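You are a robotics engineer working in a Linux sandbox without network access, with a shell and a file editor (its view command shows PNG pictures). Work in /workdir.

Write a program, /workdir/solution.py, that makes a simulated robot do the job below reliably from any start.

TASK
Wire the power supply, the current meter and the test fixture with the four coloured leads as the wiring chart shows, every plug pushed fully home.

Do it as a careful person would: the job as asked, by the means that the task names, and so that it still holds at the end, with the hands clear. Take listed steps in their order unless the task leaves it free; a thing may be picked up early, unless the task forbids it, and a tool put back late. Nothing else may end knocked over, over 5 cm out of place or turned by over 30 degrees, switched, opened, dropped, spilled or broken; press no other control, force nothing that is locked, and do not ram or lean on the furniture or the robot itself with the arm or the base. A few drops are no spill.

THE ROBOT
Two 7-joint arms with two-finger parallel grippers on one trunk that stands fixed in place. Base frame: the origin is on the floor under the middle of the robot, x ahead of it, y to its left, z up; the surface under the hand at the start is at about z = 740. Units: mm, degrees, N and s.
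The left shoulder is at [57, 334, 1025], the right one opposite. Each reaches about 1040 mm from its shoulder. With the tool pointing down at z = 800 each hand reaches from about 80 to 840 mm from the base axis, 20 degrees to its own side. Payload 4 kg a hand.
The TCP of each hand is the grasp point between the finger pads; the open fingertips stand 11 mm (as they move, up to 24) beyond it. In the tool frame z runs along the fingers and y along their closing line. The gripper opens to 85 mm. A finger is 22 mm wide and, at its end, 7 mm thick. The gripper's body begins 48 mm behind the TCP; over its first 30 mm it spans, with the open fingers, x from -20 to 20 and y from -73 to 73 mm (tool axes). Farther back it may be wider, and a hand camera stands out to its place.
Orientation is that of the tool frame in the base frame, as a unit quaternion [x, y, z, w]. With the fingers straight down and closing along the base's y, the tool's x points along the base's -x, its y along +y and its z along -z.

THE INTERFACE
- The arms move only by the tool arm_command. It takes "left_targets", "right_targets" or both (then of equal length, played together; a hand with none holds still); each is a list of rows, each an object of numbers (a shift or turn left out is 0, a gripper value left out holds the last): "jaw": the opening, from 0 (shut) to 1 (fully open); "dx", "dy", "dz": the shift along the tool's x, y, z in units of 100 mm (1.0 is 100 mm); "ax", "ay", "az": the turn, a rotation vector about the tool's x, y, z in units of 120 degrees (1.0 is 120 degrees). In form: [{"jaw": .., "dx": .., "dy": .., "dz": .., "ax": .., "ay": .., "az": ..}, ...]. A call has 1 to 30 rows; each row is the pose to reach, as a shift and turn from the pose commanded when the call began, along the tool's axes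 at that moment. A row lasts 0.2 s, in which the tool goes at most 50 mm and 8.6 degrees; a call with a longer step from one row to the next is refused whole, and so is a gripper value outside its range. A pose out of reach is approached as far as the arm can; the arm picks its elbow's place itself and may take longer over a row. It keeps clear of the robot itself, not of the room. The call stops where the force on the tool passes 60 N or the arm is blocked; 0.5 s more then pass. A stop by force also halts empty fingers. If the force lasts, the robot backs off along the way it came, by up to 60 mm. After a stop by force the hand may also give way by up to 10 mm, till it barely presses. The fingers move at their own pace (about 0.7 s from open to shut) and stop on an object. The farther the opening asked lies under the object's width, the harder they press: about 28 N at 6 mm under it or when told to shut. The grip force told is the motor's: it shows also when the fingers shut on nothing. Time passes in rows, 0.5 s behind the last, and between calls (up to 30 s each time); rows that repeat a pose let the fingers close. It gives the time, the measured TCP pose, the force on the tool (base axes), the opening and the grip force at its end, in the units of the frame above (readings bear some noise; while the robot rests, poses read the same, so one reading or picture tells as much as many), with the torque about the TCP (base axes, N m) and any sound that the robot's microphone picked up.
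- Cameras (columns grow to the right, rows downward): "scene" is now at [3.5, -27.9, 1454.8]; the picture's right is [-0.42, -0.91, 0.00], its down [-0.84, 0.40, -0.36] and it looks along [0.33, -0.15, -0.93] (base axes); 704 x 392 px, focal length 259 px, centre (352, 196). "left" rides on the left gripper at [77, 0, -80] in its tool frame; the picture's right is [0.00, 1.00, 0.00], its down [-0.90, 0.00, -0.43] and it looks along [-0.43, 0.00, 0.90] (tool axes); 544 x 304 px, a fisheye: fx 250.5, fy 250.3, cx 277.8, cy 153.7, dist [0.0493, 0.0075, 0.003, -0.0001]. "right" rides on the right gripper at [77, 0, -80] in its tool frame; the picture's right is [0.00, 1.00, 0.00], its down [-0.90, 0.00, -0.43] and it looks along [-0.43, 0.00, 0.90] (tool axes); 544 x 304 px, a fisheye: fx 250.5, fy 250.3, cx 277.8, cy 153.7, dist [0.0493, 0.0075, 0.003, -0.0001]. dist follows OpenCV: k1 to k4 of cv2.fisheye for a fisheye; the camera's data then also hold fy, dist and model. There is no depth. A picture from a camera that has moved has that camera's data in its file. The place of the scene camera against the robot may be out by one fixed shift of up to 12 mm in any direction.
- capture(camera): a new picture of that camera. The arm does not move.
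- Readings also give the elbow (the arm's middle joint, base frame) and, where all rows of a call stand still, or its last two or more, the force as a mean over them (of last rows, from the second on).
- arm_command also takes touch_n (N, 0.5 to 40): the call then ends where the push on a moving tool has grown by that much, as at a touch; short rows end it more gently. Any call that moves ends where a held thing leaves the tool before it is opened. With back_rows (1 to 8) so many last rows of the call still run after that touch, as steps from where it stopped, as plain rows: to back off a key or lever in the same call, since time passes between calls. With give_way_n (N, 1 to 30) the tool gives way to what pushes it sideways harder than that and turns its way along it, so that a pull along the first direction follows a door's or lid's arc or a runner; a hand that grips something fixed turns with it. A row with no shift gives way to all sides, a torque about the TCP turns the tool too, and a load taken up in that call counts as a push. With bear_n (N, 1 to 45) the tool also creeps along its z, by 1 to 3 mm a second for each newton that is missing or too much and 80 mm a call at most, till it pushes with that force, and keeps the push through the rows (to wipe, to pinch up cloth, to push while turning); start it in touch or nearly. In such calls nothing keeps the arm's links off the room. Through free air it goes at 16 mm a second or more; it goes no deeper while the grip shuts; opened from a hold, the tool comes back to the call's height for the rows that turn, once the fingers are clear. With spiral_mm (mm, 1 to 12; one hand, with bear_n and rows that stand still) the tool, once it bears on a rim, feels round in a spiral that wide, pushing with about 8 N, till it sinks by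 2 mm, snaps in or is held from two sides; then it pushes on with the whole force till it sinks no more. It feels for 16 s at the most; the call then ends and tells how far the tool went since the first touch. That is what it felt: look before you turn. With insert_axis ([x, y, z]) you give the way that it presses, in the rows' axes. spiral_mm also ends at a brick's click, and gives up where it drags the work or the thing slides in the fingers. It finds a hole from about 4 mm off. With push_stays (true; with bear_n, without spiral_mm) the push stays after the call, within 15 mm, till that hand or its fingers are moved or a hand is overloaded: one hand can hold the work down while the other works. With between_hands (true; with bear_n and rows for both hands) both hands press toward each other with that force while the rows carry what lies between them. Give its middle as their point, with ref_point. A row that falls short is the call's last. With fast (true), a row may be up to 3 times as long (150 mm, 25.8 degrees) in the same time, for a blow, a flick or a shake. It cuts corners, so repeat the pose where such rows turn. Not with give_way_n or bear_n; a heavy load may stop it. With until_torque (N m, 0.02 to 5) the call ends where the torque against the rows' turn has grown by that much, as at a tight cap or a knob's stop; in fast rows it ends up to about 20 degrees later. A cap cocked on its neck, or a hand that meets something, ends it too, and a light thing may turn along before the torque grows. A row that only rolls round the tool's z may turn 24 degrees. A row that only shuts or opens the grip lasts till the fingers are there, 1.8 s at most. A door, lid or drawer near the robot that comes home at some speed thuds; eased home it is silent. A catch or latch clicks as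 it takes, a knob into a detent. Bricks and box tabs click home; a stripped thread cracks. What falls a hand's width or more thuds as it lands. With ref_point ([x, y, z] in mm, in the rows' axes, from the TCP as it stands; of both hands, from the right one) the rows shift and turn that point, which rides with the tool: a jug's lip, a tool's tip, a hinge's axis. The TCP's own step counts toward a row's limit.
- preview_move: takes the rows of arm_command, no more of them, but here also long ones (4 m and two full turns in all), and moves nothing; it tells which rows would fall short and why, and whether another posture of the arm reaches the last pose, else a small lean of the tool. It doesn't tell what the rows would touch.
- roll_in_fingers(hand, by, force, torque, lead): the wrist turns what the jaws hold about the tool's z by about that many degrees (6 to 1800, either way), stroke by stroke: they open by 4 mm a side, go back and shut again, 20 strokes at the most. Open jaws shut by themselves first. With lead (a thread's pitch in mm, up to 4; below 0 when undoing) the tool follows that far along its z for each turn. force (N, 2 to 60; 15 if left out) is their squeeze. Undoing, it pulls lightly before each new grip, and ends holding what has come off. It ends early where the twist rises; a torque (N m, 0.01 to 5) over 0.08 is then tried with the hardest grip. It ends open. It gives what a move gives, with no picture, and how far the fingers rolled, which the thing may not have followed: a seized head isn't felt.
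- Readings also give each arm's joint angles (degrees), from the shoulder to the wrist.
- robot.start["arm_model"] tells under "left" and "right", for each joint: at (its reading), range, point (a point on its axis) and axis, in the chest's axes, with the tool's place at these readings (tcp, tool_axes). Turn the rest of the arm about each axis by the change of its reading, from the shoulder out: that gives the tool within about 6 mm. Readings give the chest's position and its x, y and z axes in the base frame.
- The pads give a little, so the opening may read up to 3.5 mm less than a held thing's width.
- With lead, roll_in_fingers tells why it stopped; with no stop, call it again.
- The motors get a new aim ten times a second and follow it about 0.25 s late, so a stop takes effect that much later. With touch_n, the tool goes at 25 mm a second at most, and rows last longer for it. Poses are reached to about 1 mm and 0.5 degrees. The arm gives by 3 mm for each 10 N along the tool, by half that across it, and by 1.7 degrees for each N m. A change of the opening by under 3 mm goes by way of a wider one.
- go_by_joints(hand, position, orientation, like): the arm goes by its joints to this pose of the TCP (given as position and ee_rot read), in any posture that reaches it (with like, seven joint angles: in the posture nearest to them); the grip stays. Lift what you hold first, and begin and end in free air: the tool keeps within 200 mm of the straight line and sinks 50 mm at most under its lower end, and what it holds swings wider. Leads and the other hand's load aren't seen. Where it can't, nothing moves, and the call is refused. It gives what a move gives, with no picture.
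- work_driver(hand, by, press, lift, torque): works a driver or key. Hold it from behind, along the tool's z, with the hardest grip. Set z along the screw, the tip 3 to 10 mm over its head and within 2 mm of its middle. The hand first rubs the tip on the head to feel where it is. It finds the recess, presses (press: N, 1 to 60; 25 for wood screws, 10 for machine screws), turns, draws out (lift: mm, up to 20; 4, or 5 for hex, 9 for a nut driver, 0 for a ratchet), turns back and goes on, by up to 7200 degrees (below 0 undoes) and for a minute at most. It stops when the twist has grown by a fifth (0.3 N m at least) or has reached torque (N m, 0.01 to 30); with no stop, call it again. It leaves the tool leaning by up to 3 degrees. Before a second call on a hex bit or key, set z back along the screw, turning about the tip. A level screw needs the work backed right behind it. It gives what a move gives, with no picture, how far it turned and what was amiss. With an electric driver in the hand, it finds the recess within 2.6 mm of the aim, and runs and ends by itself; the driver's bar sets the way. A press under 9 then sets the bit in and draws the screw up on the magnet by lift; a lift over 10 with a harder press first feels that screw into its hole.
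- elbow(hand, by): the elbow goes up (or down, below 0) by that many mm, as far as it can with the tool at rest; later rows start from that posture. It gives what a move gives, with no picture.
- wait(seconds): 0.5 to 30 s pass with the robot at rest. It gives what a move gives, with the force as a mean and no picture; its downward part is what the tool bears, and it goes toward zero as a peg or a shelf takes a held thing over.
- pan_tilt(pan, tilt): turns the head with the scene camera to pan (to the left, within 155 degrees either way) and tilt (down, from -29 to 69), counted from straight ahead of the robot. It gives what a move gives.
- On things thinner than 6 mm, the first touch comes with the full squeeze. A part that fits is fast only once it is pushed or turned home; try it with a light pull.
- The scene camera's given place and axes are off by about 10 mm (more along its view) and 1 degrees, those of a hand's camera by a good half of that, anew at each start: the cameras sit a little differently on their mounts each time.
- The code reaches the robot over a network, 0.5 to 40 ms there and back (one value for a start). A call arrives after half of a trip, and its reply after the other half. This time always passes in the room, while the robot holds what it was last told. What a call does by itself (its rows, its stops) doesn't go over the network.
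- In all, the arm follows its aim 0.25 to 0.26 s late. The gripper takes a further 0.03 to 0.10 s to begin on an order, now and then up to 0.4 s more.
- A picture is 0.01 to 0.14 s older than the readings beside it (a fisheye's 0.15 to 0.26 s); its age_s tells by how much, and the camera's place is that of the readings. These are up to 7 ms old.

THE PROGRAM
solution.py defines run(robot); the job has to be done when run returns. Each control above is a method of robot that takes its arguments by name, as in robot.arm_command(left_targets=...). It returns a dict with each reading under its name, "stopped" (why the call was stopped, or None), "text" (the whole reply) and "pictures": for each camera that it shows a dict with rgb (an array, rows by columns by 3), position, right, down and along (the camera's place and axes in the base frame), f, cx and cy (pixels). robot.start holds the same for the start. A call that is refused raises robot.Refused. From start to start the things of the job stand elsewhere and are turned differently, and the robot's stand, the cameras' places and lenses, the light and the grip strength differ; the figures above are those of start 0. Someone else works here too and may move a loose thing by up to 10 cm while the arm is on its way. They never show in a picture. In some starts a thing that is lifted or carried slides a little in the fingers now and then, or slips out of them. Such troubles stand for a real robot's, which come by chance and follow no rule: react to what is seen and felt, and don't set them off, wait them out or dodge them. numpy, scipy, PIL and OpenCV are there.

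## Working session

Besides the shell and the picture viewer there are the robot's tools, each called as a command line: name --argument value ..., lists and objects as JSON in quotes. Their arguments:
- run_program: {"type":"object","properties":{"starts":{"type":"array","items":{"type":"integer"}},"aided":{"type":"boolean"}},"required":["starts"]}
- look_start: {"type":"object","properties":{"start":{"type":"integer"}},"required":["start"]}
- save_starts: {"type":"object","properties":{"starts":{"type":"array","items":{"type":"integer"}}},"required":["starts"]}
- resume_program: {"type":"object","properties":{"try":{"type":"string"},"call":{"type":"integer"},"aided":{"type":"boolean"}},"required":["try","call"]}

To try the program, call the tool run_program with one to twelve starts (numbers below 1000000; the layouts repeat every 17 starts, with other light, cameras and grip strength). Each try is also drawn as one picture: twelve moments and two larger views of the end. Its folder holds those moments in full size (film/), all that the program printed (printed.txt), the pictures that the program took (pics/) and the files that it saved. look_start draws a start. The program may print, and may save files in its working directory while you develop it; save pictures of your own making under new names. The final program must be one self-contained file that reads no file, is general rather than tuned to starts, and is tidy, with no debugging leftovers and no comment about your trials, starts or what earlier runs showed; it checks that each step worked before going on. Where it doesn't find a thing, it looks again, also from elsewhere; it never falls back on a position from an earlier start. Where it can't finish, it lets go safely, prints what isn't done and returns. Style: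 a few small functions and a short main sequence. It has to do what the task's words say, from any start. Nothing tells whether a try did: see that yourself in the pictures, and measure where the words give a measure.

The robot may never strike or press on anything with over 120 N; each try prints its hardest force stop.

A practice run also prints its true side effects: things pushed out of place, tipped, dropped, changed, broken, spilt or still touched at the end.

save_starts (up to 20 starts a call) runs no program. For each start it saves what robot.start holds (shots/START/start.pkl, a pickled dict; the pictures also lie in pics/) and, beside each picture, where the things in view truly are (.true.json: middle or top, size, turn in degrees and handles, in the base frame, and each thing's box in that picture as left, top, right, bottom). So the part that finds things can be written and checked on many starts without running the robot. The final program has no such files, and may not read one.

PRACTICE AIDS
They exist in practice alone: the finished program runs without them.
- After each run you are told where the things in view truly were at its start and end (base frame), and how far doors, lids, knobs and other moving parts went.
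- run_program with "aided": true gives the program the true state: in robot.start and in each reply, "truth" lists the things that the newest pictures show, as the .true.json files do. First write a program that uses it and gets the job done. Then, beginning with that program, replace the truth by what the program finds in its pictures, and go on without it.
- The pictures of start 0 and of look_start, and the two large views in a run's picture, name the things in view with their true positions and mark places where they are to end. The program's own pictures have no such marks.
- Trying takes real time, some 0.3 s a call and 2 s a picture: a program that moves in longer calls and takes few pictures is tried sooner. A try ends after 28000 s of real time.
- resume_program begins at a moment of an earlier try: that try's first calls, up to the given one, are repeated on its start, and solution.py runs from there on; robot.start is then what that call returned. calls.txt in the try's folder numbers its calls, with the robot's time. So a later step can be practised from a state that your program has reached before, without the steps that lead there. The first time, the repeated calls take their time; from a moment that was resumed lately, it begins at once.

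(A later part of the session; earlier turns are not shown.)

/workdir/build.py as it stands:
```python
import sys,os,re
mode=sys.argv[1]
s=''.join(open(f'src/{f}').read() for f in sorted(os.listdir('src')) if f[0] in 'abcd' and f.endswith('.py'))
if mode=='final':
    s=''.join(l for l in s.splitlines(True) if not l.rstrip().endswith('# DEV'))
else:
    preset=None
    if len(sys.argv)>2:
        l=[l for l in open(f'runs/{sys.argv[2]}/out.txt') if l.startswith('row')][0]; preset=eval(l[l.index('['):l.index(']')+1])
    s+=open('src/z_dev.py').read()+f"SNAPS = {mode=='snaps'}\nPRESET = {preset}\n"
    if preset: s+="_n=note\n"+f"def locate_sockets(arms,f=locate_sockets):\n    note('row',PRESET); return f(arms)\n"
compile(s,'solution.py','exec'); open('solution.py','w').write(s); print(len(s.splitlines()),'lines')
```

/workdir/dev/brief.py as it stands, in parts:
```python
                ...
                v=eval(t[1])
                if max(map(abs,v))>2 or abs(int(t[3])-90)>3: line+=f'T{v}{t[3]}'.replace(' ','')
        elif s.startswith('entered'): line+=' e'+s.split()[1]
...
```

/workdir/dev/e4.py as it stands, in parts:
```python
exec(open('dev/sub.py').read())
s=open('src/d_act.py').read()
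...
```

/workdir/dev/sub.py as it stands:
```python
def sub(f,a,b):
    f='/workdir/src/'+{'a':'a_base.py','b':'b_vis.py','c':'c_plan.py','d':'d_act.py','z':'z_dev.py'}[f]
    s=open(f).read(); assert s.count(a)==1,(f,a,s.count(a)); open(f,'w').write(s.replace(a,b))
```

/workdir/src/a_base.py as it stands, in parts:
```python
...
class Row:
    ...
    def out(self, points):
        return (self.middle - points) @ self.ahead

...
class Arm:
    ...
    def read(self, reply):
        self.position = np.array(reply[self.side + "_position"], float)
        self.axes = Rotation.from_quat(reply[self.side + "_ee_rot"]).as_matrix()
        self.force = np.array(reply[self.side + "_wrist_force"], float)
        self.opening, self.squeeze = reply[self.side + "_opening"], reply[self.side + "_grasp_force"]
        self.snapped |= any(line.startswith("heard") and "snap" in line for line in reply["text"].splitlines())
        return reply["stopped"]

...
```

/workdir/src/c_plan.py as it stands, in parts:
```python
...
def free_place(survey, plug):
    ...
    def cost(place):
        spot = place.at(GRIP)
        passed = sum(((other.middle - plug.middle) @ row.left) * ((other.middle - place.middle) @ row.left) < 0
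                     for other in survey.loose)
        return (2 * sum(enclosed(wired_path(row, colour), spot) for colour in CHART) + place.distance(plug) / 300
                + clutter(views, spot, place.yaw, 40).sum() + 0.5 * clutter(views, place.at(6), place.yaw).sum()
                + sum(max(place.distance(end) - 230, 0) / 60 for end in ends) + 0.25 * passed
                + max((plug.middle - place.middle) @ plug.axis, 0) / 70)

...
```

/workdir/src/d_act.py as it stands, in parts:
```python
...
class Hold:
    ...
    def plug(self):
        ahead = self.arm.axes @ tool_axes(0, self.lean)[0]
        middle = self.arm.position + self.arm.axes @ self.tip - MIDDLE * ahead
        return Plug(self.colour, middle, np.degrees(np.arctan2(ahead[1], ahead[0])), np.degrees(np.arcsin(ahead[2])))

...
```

run_program --starts '[52,42,51,44]' --aided true

```text
start 52: the program ran to its end; ended at 540 s after 289 calls; force stops 0; side effects: none; picture: runs/016_start52/film.png
truly, at the start (base frame, mm): blue lead middle [419.0, 115.0, 744.0]; blue plug middle [522.0, 190.0, 746.0], turned -74.0 degrees; blue plug middle [550.0, 114.0, 746.0], turned -75.0 degrees; red lead middle [400.0, 116.0, 743.0]; red plug middle [526.0, 153.0, 746.0], turned -86.0 degrees; red plug middle [521.0, 73.0, 746.0], turned -94.0 degrees; black lead middle [308.0, 99.0, 740.0]; black plug middle [443.0, 114.0, 746.0], turned -96.0 degrees; black plug middle [415.0, 45.0, 746.0], turned -96.0 degrees; yellow lead middle [416.0, -59.0, 742.0]; yellow plug middle [542.0, -86.0, 746.0], turned -120.0 degrees; yellow plug middle [504.0, -153.0, 746.0], turned -120.0 degrees; remote middle [600.0, -237.0, 748.0], turned -4.0 degrees; cartridge middle [590.0,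 -330.0, 748.0], turned -86.0 degrees; brown mailer left inner wall middle [464.0, -332.0, 741.0], turned to 0.0 degrees (shut 90.0, open 0.0); brown mailer left wall top middle [464.0, -364.0, 741.0], turned to 0.0 degrees (shut 90.0, open 0.0)
truly, at the end (base frame, mm): blue lead middle [496.0, 91.0, 764.0]; blue plug middle [597.0, -33.0, 776.0], turned -90.0 degrees; blue plug middle [597.0, 193.0, 776.0], turned -90.0 degrees; red lead middle [493.0, 120.0, 760.0]; red plug middle [597.0, 227.0, 776.0], turned -90.0 degrees; red plug middle [597.0, 97.0, 776.0], turned -90.0 degrees; black lead middle [493.0, 51.0, 763.0]; black plug middle [597.0, -67.0, 776.0], turned -90.0 degrees; black plug middle [597.0, 159.0, 776.0], turned 91.0 degrees; yellow lead middle [501.0, -20.0, 762.0]; yellow plug middle [597.0, -101.0, 776.0], turned -90.0 degrees; yellow plug middle [597.0, 63.0, 776.0], turned -90.0 degrees; processor middle [406.0, 414.0, 761.0], turned -90.0 degrees; clock cell middle [458.0, 416.0, 758.0], turned -90.0 degrees; thumb nut middle [398.0, 360.0, 764.0], turned -90.0 degrees; thumb nut middle [444.0, 360.0, 764.0], turned -90.0 degrees
truly, parts that move: brown mailer left inner wall turns from 90 (shut) to 0 (open) degrees: 0 at the start, 0 to 0 on the way, 0 at the end; brown mailer left wall top turns from 90 (shut) to 0 (open) degrees: 0 at the start, 0 to 0 on the way, 0 at the end; brown mailer front wall turns from 90 (shut) to 0 (open) degrees: 0 at the start, 0 to 0 on the way, 0 at the end; brown mailer left front ear turns from 90 (shut) to 0 (open) degrees: -0 at the start, -0 to -0 on the way, -0 at the end; brown mailer left outer wall turns from 90 (shut) to 0 (open) degrees: -0 at the start, -0 to -0 on the way, -0 at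 the end
All four leads are plugged in as the chart shows.

start 42: the program ran to its end; ended at 515 s after 282 calls; force stops 0; side effects: none; picture: runs/016_start42/film.png
truly, at the start (base frame, mm): blue lead middle [343.0, 136.0, 744.0]; blue plug middle [466.0, 172.0, 746.0], turned -89.0 degrees; blue plug middle [466.0, 94.0, 746.0], turned -92.0 degrees; red lead middle [340.0, 63.0, 742.0]; red plug middle [465.0, 30.0, 746.0], turned -122.0 degrees; red plug middle [423.0, -36.0, 746.0], turned -122.0 degrees; black lead middle [383.0, -87.0, 743.0]; black plug middle [508.0, -56.0, 746.0], turned -94.0 degrees; black plug middle [503.0, -134.0, 746.0], turned -94.0 degrees; yellow lead middle [390.0, -119.0, 742.0]; yellow plug middle [524.0, -89.0, 746.0], turned -89.0 degrees; yellow plug middle [501.0, -166.0, 746.0], turned -95.0 degrees; flash module middle [454.0, 290.0, 767.0], turned -90.0 degrees; thumb nut middle [394.0, 260.0, 764.0], turned -90.0 degrees; large heat sink middle [555.0, 285.0, 755.0], turned -90.0 degrees; thumb nut middle [348.0, 260.0, 764.0], turned -90.0 degrees
truly, at the end (base frame, mm): blue lead middle [444.0, -13.0, 765.0]; blue plug middle [547.0, -133.0, 776.0], turned -90.0 degrees; blue plug middle [547.0, 93.0, 776.0], turned -90.0 degrees; red lead middle [440.0, 26.0, 760.0]; red plug middle [547.0, 127.0, 776.0], turned -90.0 degrees; red plug middle [547.0, -3.0, 776.0], turned -90.0 degrees; black lead middle [439.0, -52.0, 759.0]; black plug middle [547.0, 59.0, 776.0], turned -90.0 degrees; black plug middle [548.0, -167.0, 776.0], turned -90.0 degrees; yellow lead middle [452.0, -116.0, 762.0]; yellow plug middle [547.0, -201.0, 776.0], turned -90.0 degrees; yellow plug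 middle [547.0, -37.0, 776.0], turned -90.0 degrees; brown mailer left wall top middle [414.0, -464.0, 741.0], turned to 0.0 degrees (shut 90.0, open 0.0); brown mailer left outer wall middle [414.0, -497.0, 741.0], turned to -0.0 degrees (shut 90.0, open 0.0); mainboard middle [485.0, 465.0, 762.0], turned -90.0 degrees; brown mailer left inner wall middle [414.0, -432.0, 741.0], turned to 0.0 degrees (shut 90.0, open 0.0)
truly, parts that move: brown mailer left inner wall turns from 90 (shut) to 0 (open) degrees: 0 at the start, 0 to 0 on the way, 0 at the end; brown mailer left outer wall turns from 90 (shut) to 0 (open) degrees: -0 at the start, -0 to -0 on the way, -0 at the end; brown mailer left wall top turns from 90 (shut) to 0 (open) degrees: 0 at the start, 0 to 0 on the way, 0 at the end; brown mailer left back ear turns from 90 (shut) to 0 (open) degrees: 0 at the start, 0 to 0 on the way, 0 at the end
All four leads are plugged in as the chart shows.

start 51: the program ran to its end; ended at 634 s after 300 calls; force stops 0; side effects: none; picture: runs/016_start51/film.png
truly, at the start (base frame, mm): blue lead middle [294.0, 209.0, 742.0]; blue plug middle [423.0, 216.0, 746.0], turned -104.0 degrees; blue plug middle [403.0, 140.0, 746.0], turned -104.0 degrees; red lead middle [324.0, 88.0, 742.0]; red plug middle [453.0, 102.0, 746.0], turned -101.0 degrees; red plug middle [437.0, 26.0, 746.0], turned -101.0 degrees; black lead middle [246.0, 11.0, 742.0]; black plug middle [373.0, -8.0, 746.0], turned -116.0 degrees; black plug middle [339.0, -78.0, 746.0], turned -116.0 degrees; yellow lead middle [327.0, -172.0, 742.0]; yellow plug middle [402.0, -68.0, 746.0], turned -53.0 degrees; yellow plug middle [449.0, -130.0, 746.0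], turned -53.0 degrees; large heat sink middle [505.0, 335.0, 755.0], turned -90.0 degrees; flash module middle [404.0, 340.0, 767.0], turned -90.0 degrees; thumb nut middle [344.0, 310.0, 764.0], turned -90.0 degrees; clock cell middle [358.0, 366.0, 758.0], turned -90.0 degrees
truly, at the end (base frame, mm): blue lead middle [400.0, 35.0, 767.0]; blue plug middle [497.0, -83.0, 776.0], turned -90.0 degrees; blue plug middle [497.0, 143.0, 776.0], turned -90.0 degrees; red lead middle [379.0, 125.0, 760.0]; red plug middle [497.0, 177.0, 776.0], turned -90.0 degrees; red plug middle [497.0, 47.0, 776.0], turned -90.0 degrees; black lead middle [431.0, 24.0, 763.0]; black plug middle [497.0, -117.0, 776.0], turned -91.0 degrees; black plug middle [497.0, 109.0, 776.0], turned -89.0 degrees; yellow lead middle [380.0, -70.0, 759.0]; yellow plug middle [497.0, 13.0, 776.0], turned -90.0 degrees; yellow plug middle [497.0, -151.0, 776.0], turned -90.0 degrees; mainboard middle [435.0, 515.0, 762.0], turned -90.0 degrees; brown mailer left back ear middle [446.0, -456.0, 741.0], turned to 0.0 degrees (shut 90.0, open 0.0); brown mailer left outer wall middle [364.0, -447.0, 741.0], turned to -0.0 degrees (shut 90.0, open 0.0); flash module middle [404.0, 340.0, 767.0], turned -90.0 degrees
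truly, parts that move: brown mailer left inner wall turns from 90 (shut) to 0 (open) degrees: 0 at the start, 0 to 0 on the way, 0 at the end; brown mailer left back ear turns from 90 (shut) to 0 (open) degrees: 0 at the start, 0 to 0 on the way, 0 at the end; brown mailer left outer wall turns from 90 (shut) to 0 (open) degrees: -0 at the start, -0 to -0 on the way, -0 at the end; brown mailer left wall top turns from 90 (shut) to 0 (open) degrees: 0 at the start, 0 to 0 on the way, 0 at the end; brown mailer back wall turns from 90 (shut) to 0 (open) degrees: -0 at the start, -0 to -0 on the way, -0 at the end
All four leads are plugged in as the chart shows.

start 44: the program ran to its end; ended at 513 s after 259 calls; force stops 0; side effects: none; picture: runs/016_start44/film.png
truly, at the start (base frame, mm): blue lead middle [391.0, 108.0, 742.0]; blue plug middle [519.0, 121.0, 746.0], turned -102.0 degrees; blue plug middle [503.0, 45.0, 746.0], turned -102.0 degrees; red lead middle [428.0, 66.0, 743.0]; red plug middle [556.0, 84.0, 746.0], turned -100.0 degrees; red plug middle [542.0, 7.0, 746.0], turned -100.0 degrees; black lead middle [347.0, -122.0, 742.0]; black plug middle [453.0, -50.0, 746.0], turned -73.0 degrees; black plug middle [476.0, -124.0, 746.0], turned -73.0 degrees; yellow lead middle [438.0, -254.0, 742.0]; yellow plug middle [560.0, -213.0, 746.0], turned -89.0 degrees; yellow plug middle [562.0, -291.0, 746.0], turned -89.0 degrees; thumb nut middle [444.0, 210.0, 764.0], turned -90.0 degrees; thumb nut middle [398.0, 210.0, 764.0], turned -90.0 degrees; flash module middle [504.0, 240.0, 767.0], turned -90.0 degrees; processor middle [406.0, 264.0, 761.0], turned -90.0 degrees
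truly, at the end (base frame, mm): blue lead middle [500.0, -67.0, 768.0]; blue plug middle [597.0, -183.0, 776.0], turned -90.0 degrees; blue plug middle [597.0, 43.0, 776.0], turned -90.0 degrees; red lead middle [494.0, 9.0, 758.0]; red plug middle [597.0, -53.0, 776.0], turned -90.0 degrees; red plug middle [597.0, 77.0, 776.0], turned -90.0 degrees; black lead middle [493.0, -99.0, 765.0]; black plug middle [597.0, -217.0, 776.0], turned -90.0 degrees; black plug middle [597.0, 9.0, 776.0], turned 153.0 degrees; yellow lead middle [499.0, -172.0, 764.0]; yellow plug middle [597.0, -251.0, 776.0], turned -90.0 degrees; yellow plug middle [597.0, -87.0, 776.0], turned -90.0 degrees; brown mailer left inner wall middle [464.0, -482.0, 741.0], turned to 0.0 degrees (shut 90.0, open 0.0); brown mailer left wall top middle [464.0, -514.0, 741.0], turned to 0.0 degrees (shut 90.0, open 0.0); brown mailer left outer wall middle [464.0, -547.0, 741.0], turned to -0.0 degrees (shut 90.0, open 0.0); brown mailer left front ear middle [383.0, -556.0, 741.0], turned to -0.0 degrees (shut 90.0, open 0.0)
truly, parts that move: brown mailer left inner wall turns from 90 (shut) to 0 (open) degrees: 0 at the start, 0 to 0 on the way, 0 at the end; brown mailer left wall top turns from 90 (shut) to 0 (open) degrees: 0 at the start, 0 to 0 on the way, 0 at the end; brown mailer left outer wall turns from 90 (shut) to 0 (open) degrees: -0 at the start, -0 to -0 on the way, -0 at the end; brown mailer left front ear turns from 90 (shut) to 0 (open) degrees: -0 at the start, -0 to -0 on the way, -0 at the end
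All four leads are plugged in as the chart shows.
```

```bash
cd /workdir && sed -i 's/> *1\.5 or abs(int(t\[3\])-90)>2/>2.5 or abs(int(t[3])-90)>1/; s/max(map(abs,v))>2 or abs(int(t\[3\])-90)>3/max(map(abs,v))>2.8 or abs(int(t[3])-90)>1/' dev/brief.py; python3 dev/brief.py $(ls runs | grep ^016) | cut -c1-250
```

```text
== 016_start42
 cl
c31 t=55 n0 ASIDE yellow [ -62. -129.  -31.] [ -80. -230.  -29.] h0.99 z6.0/0 w12.3 laid [ -80. -231.    7.] cl
c52 t=111 n0 yellow [-40 -53 -31] 4 fixture 12 V h0.98 z6.0/0 w12.1 backed 12.1 [-0.3 -0.4  0.3] H0.94/0.5/1 e5.0 o0.3,0.5 p15.7S cl
c83 t=161 n1 blue [-98 131 -29] -2 supply 5 V h0.98 z6.0/0 w12.2 H0.9/-0.3/3 e4.1 o0.1,0.8 p15.9S cl
c111 t=204 n2 red [-98 71 -29] -32 supply 12 V h0.98 z6.0/0 w12.2 H0.91/0.6/3 e4.9 o0.4,0.8 p16.0S cl
c138 t=250 n3 red [-138 3 -29] -47 meter AMP h0.98 z6.5/0 w12.4 backed 12.4 [ 0.3  0.3 -0.3] H0.9/0.4/2 e4.1 o0.0,0.3 p15.6S cl
c164 t=298 n4 black [-56 -19 -31] 2 supply GND h0.98 z6.0/0 w11.7 H0.95/1.6/-2 e4.0 o0.0,0.5 p16.4S cl
c192 t=348 n5 black [ -42 -107 -31] -1 fixture GND h0.96 z6.1/-0 w12.5 backed 12.5 [0.1 0.7 0.8] H0.95/1.2/-2 e4.2 o0.2,0.5 p15.8S cl
c222 t=396 n6 yellow [ -83 -235 -31] -37 meter COM h0.99 z6.0/0 w12.8 H0.92/0.7/1 e4.5 o0.1,0.3 p16.3S cl
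c251 t=447 n7 blue [-44 236 -29] 3 fixture 5 V h0.98 z6.0/0 w12.1 H0.9/0.5/3 e4.6 o-0.3,1.1 p15.9S cl
c281 t=507 n8 END call 282 t=516
== 016_start44
 cl
c31 t=56 n0 yellow [ -54 -126 -29] 1 fixture 12 V h0.99 z6.0/0 w11.9 backed 11.9 [ 0.  -0.2  0. ] H0.9/0.5/0 e4.5 o-0.2,0.5 p16.3S cl
c62 t=126 n1 black [-160 35 -32] 17 fixture GND h0.92 z6.0/0 w12.0 H0.95/2.2/-3 e4.4 o0.4,0.3 p15.7S cl
c89 t=191 n2 red [-57 171 -29] -11 meter AMP h0.99 z6.0/0 w12.0 H0.91/0.5/5T[0.5,-0.2,0.2]94 e1.2 o0.9,1.2 p15.3S cl
c118 t=252 n3 blue [-110 132 -30] -12 supply 5 V h0.99 z6.0/0 w12.1 H0.88/0.6/2 e4.5 o0.2,0.4 p15.5S cl
c144 t=293 n4 red [-69 84 -30] 56 supply 12 V h0.99 z6.0/0 w12.6 H0.9/1.3/2 e4.6 o-0.3,0.0 p15.6S cl
c173 t=346 n5 black [-121 -50 -33] 56 supply GND h0.92 z6.0/0 w12.4 H0.92/1.9/-3 e4.8 o0.4,0.7 p15.1S cl
c199 t=393 n6 yellow [ -52 -207 -30] 14 meter COM h0.99 z6.0/0 w11.8 backed 11.8 [ 0.7  0.1 -0.3] H0.9/0.3/-1 e4.0 o-0.1,0.6 p15.7S cl
c230 t=450 n7 blue [-81 216 -30] 7 fixture 5 V h0.99 z6.0/0 w12.4 H0.89/0.3/1 e4.1 o-0.6,0.5 p15.5S cl
c258 t=504 n8 END call 259 t=513
== 016_start51
 cl
c31 t=53 n0 ASIDE black [-174.  -87.  -34.] [-199. -191.  -29.] h0.94 z6.3/-1 w12.1 laid [-200. -191.    7.] cl
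c53 t=111 n0 yellow [ -64 -148 -31] 37 fixture 12 V h0.99 z6.0/0 w12.1 H0.93/0.1/0 e3.5 o0.1,0.6 p14.6S cl
c80 t=156 n1 black [-139 -21 -31] 7 fixture GND h0.98 z6.0/0 w12.5 H0.95/1.6/-3 e4.2 o0.5,0.3 p15.3S clyel0.5,
c108 t=204 n2 blue [-112 129 -29] -15 supply 5 V h0.98 z6.0/0 w12.1 H0.89/1.4/3 e3.3 o0.8,0.7 p17.4S clyel0.5,
c136 t=263 n3 red [-60 91 -29] -12 supply 12 V h0.98 z6.0/0 w12.1 H0.91/0.7/1 e4.9 o0.8,0.7 p16.8S clyel0.6,
c163 t=314 n4 red [-75 13 -30] -23 meter AMP h0.98 z6.0/0 w12.3 H0.9/-0.4/9T[0.2,-0.2,0.7]99 e0.1 o0.2,-2.9 p9.1! o0.7,2.6 p16.2S clyel0.5,
c189 t=382 n5 yellow [-107 -79 -30] 27 meter COM drag 4 0.05 [-61. -34.   0.] -0.0 w2.7 FAILED cl
c207 t=420 n5 yellow [-168 -96 -30] 48 meter COM h0.99 z6.0/0 w12.4 H0.9/-0.1/0 e3.6 o-1.0,0.5 p15.0S clbla1.4,
c231 t=469 n6 black [-173 -119 -30] -81 supply GND drag 34 0.55 [44. 84.  0.] -0.2 w3.1 FAILED cl
c249 t=515 n6 black [-263 -42 -30] -138 supply GND h0.96 z6.0/0 w11.9 H0.94/3.5/-1 e2.8 o0.0,-2.2 p18.4S cl
c273 t=570 n7 blue [-56 222 -29] -1 fixture 5 V h0.98 z6.0/0 w12.4 H0.87/1.4/3 e4.5 o0.4,0.1 p16.4S cl
c299 t=624 n8 END call 300 t=634
== 016_start52
 cl
c31 t=56 n0 ASIDE blue [-92. 125. -29.] [-111.  210.  -29.] h0.98 z6.0/0 w12.4 laid [-112.  210.    7.] cl
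c51 t=112 n0 yellow [ -69 -145 -31] -30 fixture 12 V h0.99 z6.2/0 w11.9 H0.92/0.1/1 e3.3 o0.0,1.1 p14.4S cl
c78 t=156 n1 black [-177 54 -31] -8 fixture GND h0.9 z7.3/-6T[1.,0.3,0.5]87 w12.1 H0.95/1.0/-2T[1.6,0.1,0.2]92 e3.5 o-0.2,1.1 p14.6S cl
c107 t=208 n2 blue [-63 48 -29] 20 supply 5 V h0.98 z6.0/0 w12.5 H0.86/0.2/3 e4.5 o0.3,0.7 p15.7S cl
c135 t=255 n3 red [-86 94 -30] -33 supply 12 V h0.98 z6.0/0 w12.0 H0.87/0.8/2 e4.3 o0.4,0.7 p16.1S cl
c164 t=302 n4 red [-58 90 -29] -26 meter AMP h0.98 z6.0/0 w12.0 H0.89/0.7/2 e4.4 o0.4,0.8 p15.4S cl
c189 t=344 n5 black [-137 -52 -31] 36 supply GND h0.98 z6.1/0 w12.0 H0.95/1.0/-3 e4.4 o0.1,0.6 p15.7S clblu0.2,
c216 t=392 n6 yellow [ -82 -242 -32] -18 meter COM h0.99 z6.0/0 w12.5 H0.91/0.7/0 e4.0 o0.3,0.5 p15.4S clblu0.2,
c244 t=445 n7 blue [-69 248 -28] 3 fixture 5 V drag 6 0.07 [-60. -36.   0.] 0.12 w2.8 FAILED cl
c260 t=474 n7 blue [-118 234 -29] 11 fixture 5 V h0.99 z6.0/0 w12.6 H0.89/0.4/2 e3.9 o-0.1,0.0 p14.9S cl
c288 t=532 n8 END call 289 t=540
```

```bash
cd /workdir && python3 - <<'E'
exec(open('dev/sub.py').read())
sub('c','''max((plug.middle - place.middle) @ plug.axis, 0) / 70)''','''max(row.out(place.middle) - row.out(plug.middle), 0) / 70)''')
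E
python3 dev/t25.py 0 1 8 | cut -c1-200; python3 build.py dev; rm -rf tmp/src_017; cp -r src tmp/src_017
```

```text
0 23.1 yel-86>-164 blu130>130 red91>164 red14>34 bla-17>96 bla-87>-130 yel-149>0 blu205>-96 25s
   stage yellow (64,-149)->(80,-210) 6.2 yel-86>-164 blu130>130 red91>164 red14>34 bla-17>96 bla-87>-130 yel-210>0 blu205>-96
    [(2.3, 41.7), (2.0, 39.2), (1.0, 15.8), (0.5, 13.6), (1.2, 33.5), (0.1, 28.0), (0.6, 15.3), (1.2, 17.2)]
1 25.9 yel-144>-164 bla52>-130 red11>34 blu125>-96 red90>164 blu48>130 bla-16>96 yel-212>0 29s
   stage blue (91,125)->(80,210) 6.4 yel-144>-164 bla52>-130 blu48>130 red90>164 red11>34 bla-16>96 yel-212>0 blu210>-96
    [(1.7, 19.1), (0.7, 14.6), (0.7, 34.4), (0.1, 31.2), (0.3, 13.1), (1.6, 19.2), (1.0, 35.9), (0.4, 32.7)]
8 30.8 yel-128>-164 bla-19>-130 blu131>130 red71>164 red5>34 yel-53>0 bla-97>96 blu209>-96 23s
   stage yellow (62,-128)->(80,-210) 9.7 yel-53>-164 bla-19>-130 blu131>130 red71>164 red5>34 bla-97>96 yel-210>0 blu209>-96
    [(1.9, 47.4), (1.7, 23.0), (0.6, 17.6), (1.4, 42.6), (0.1, 36.1), (1.0, 19.9), (1.8, 23.5)]
1052 lines
```

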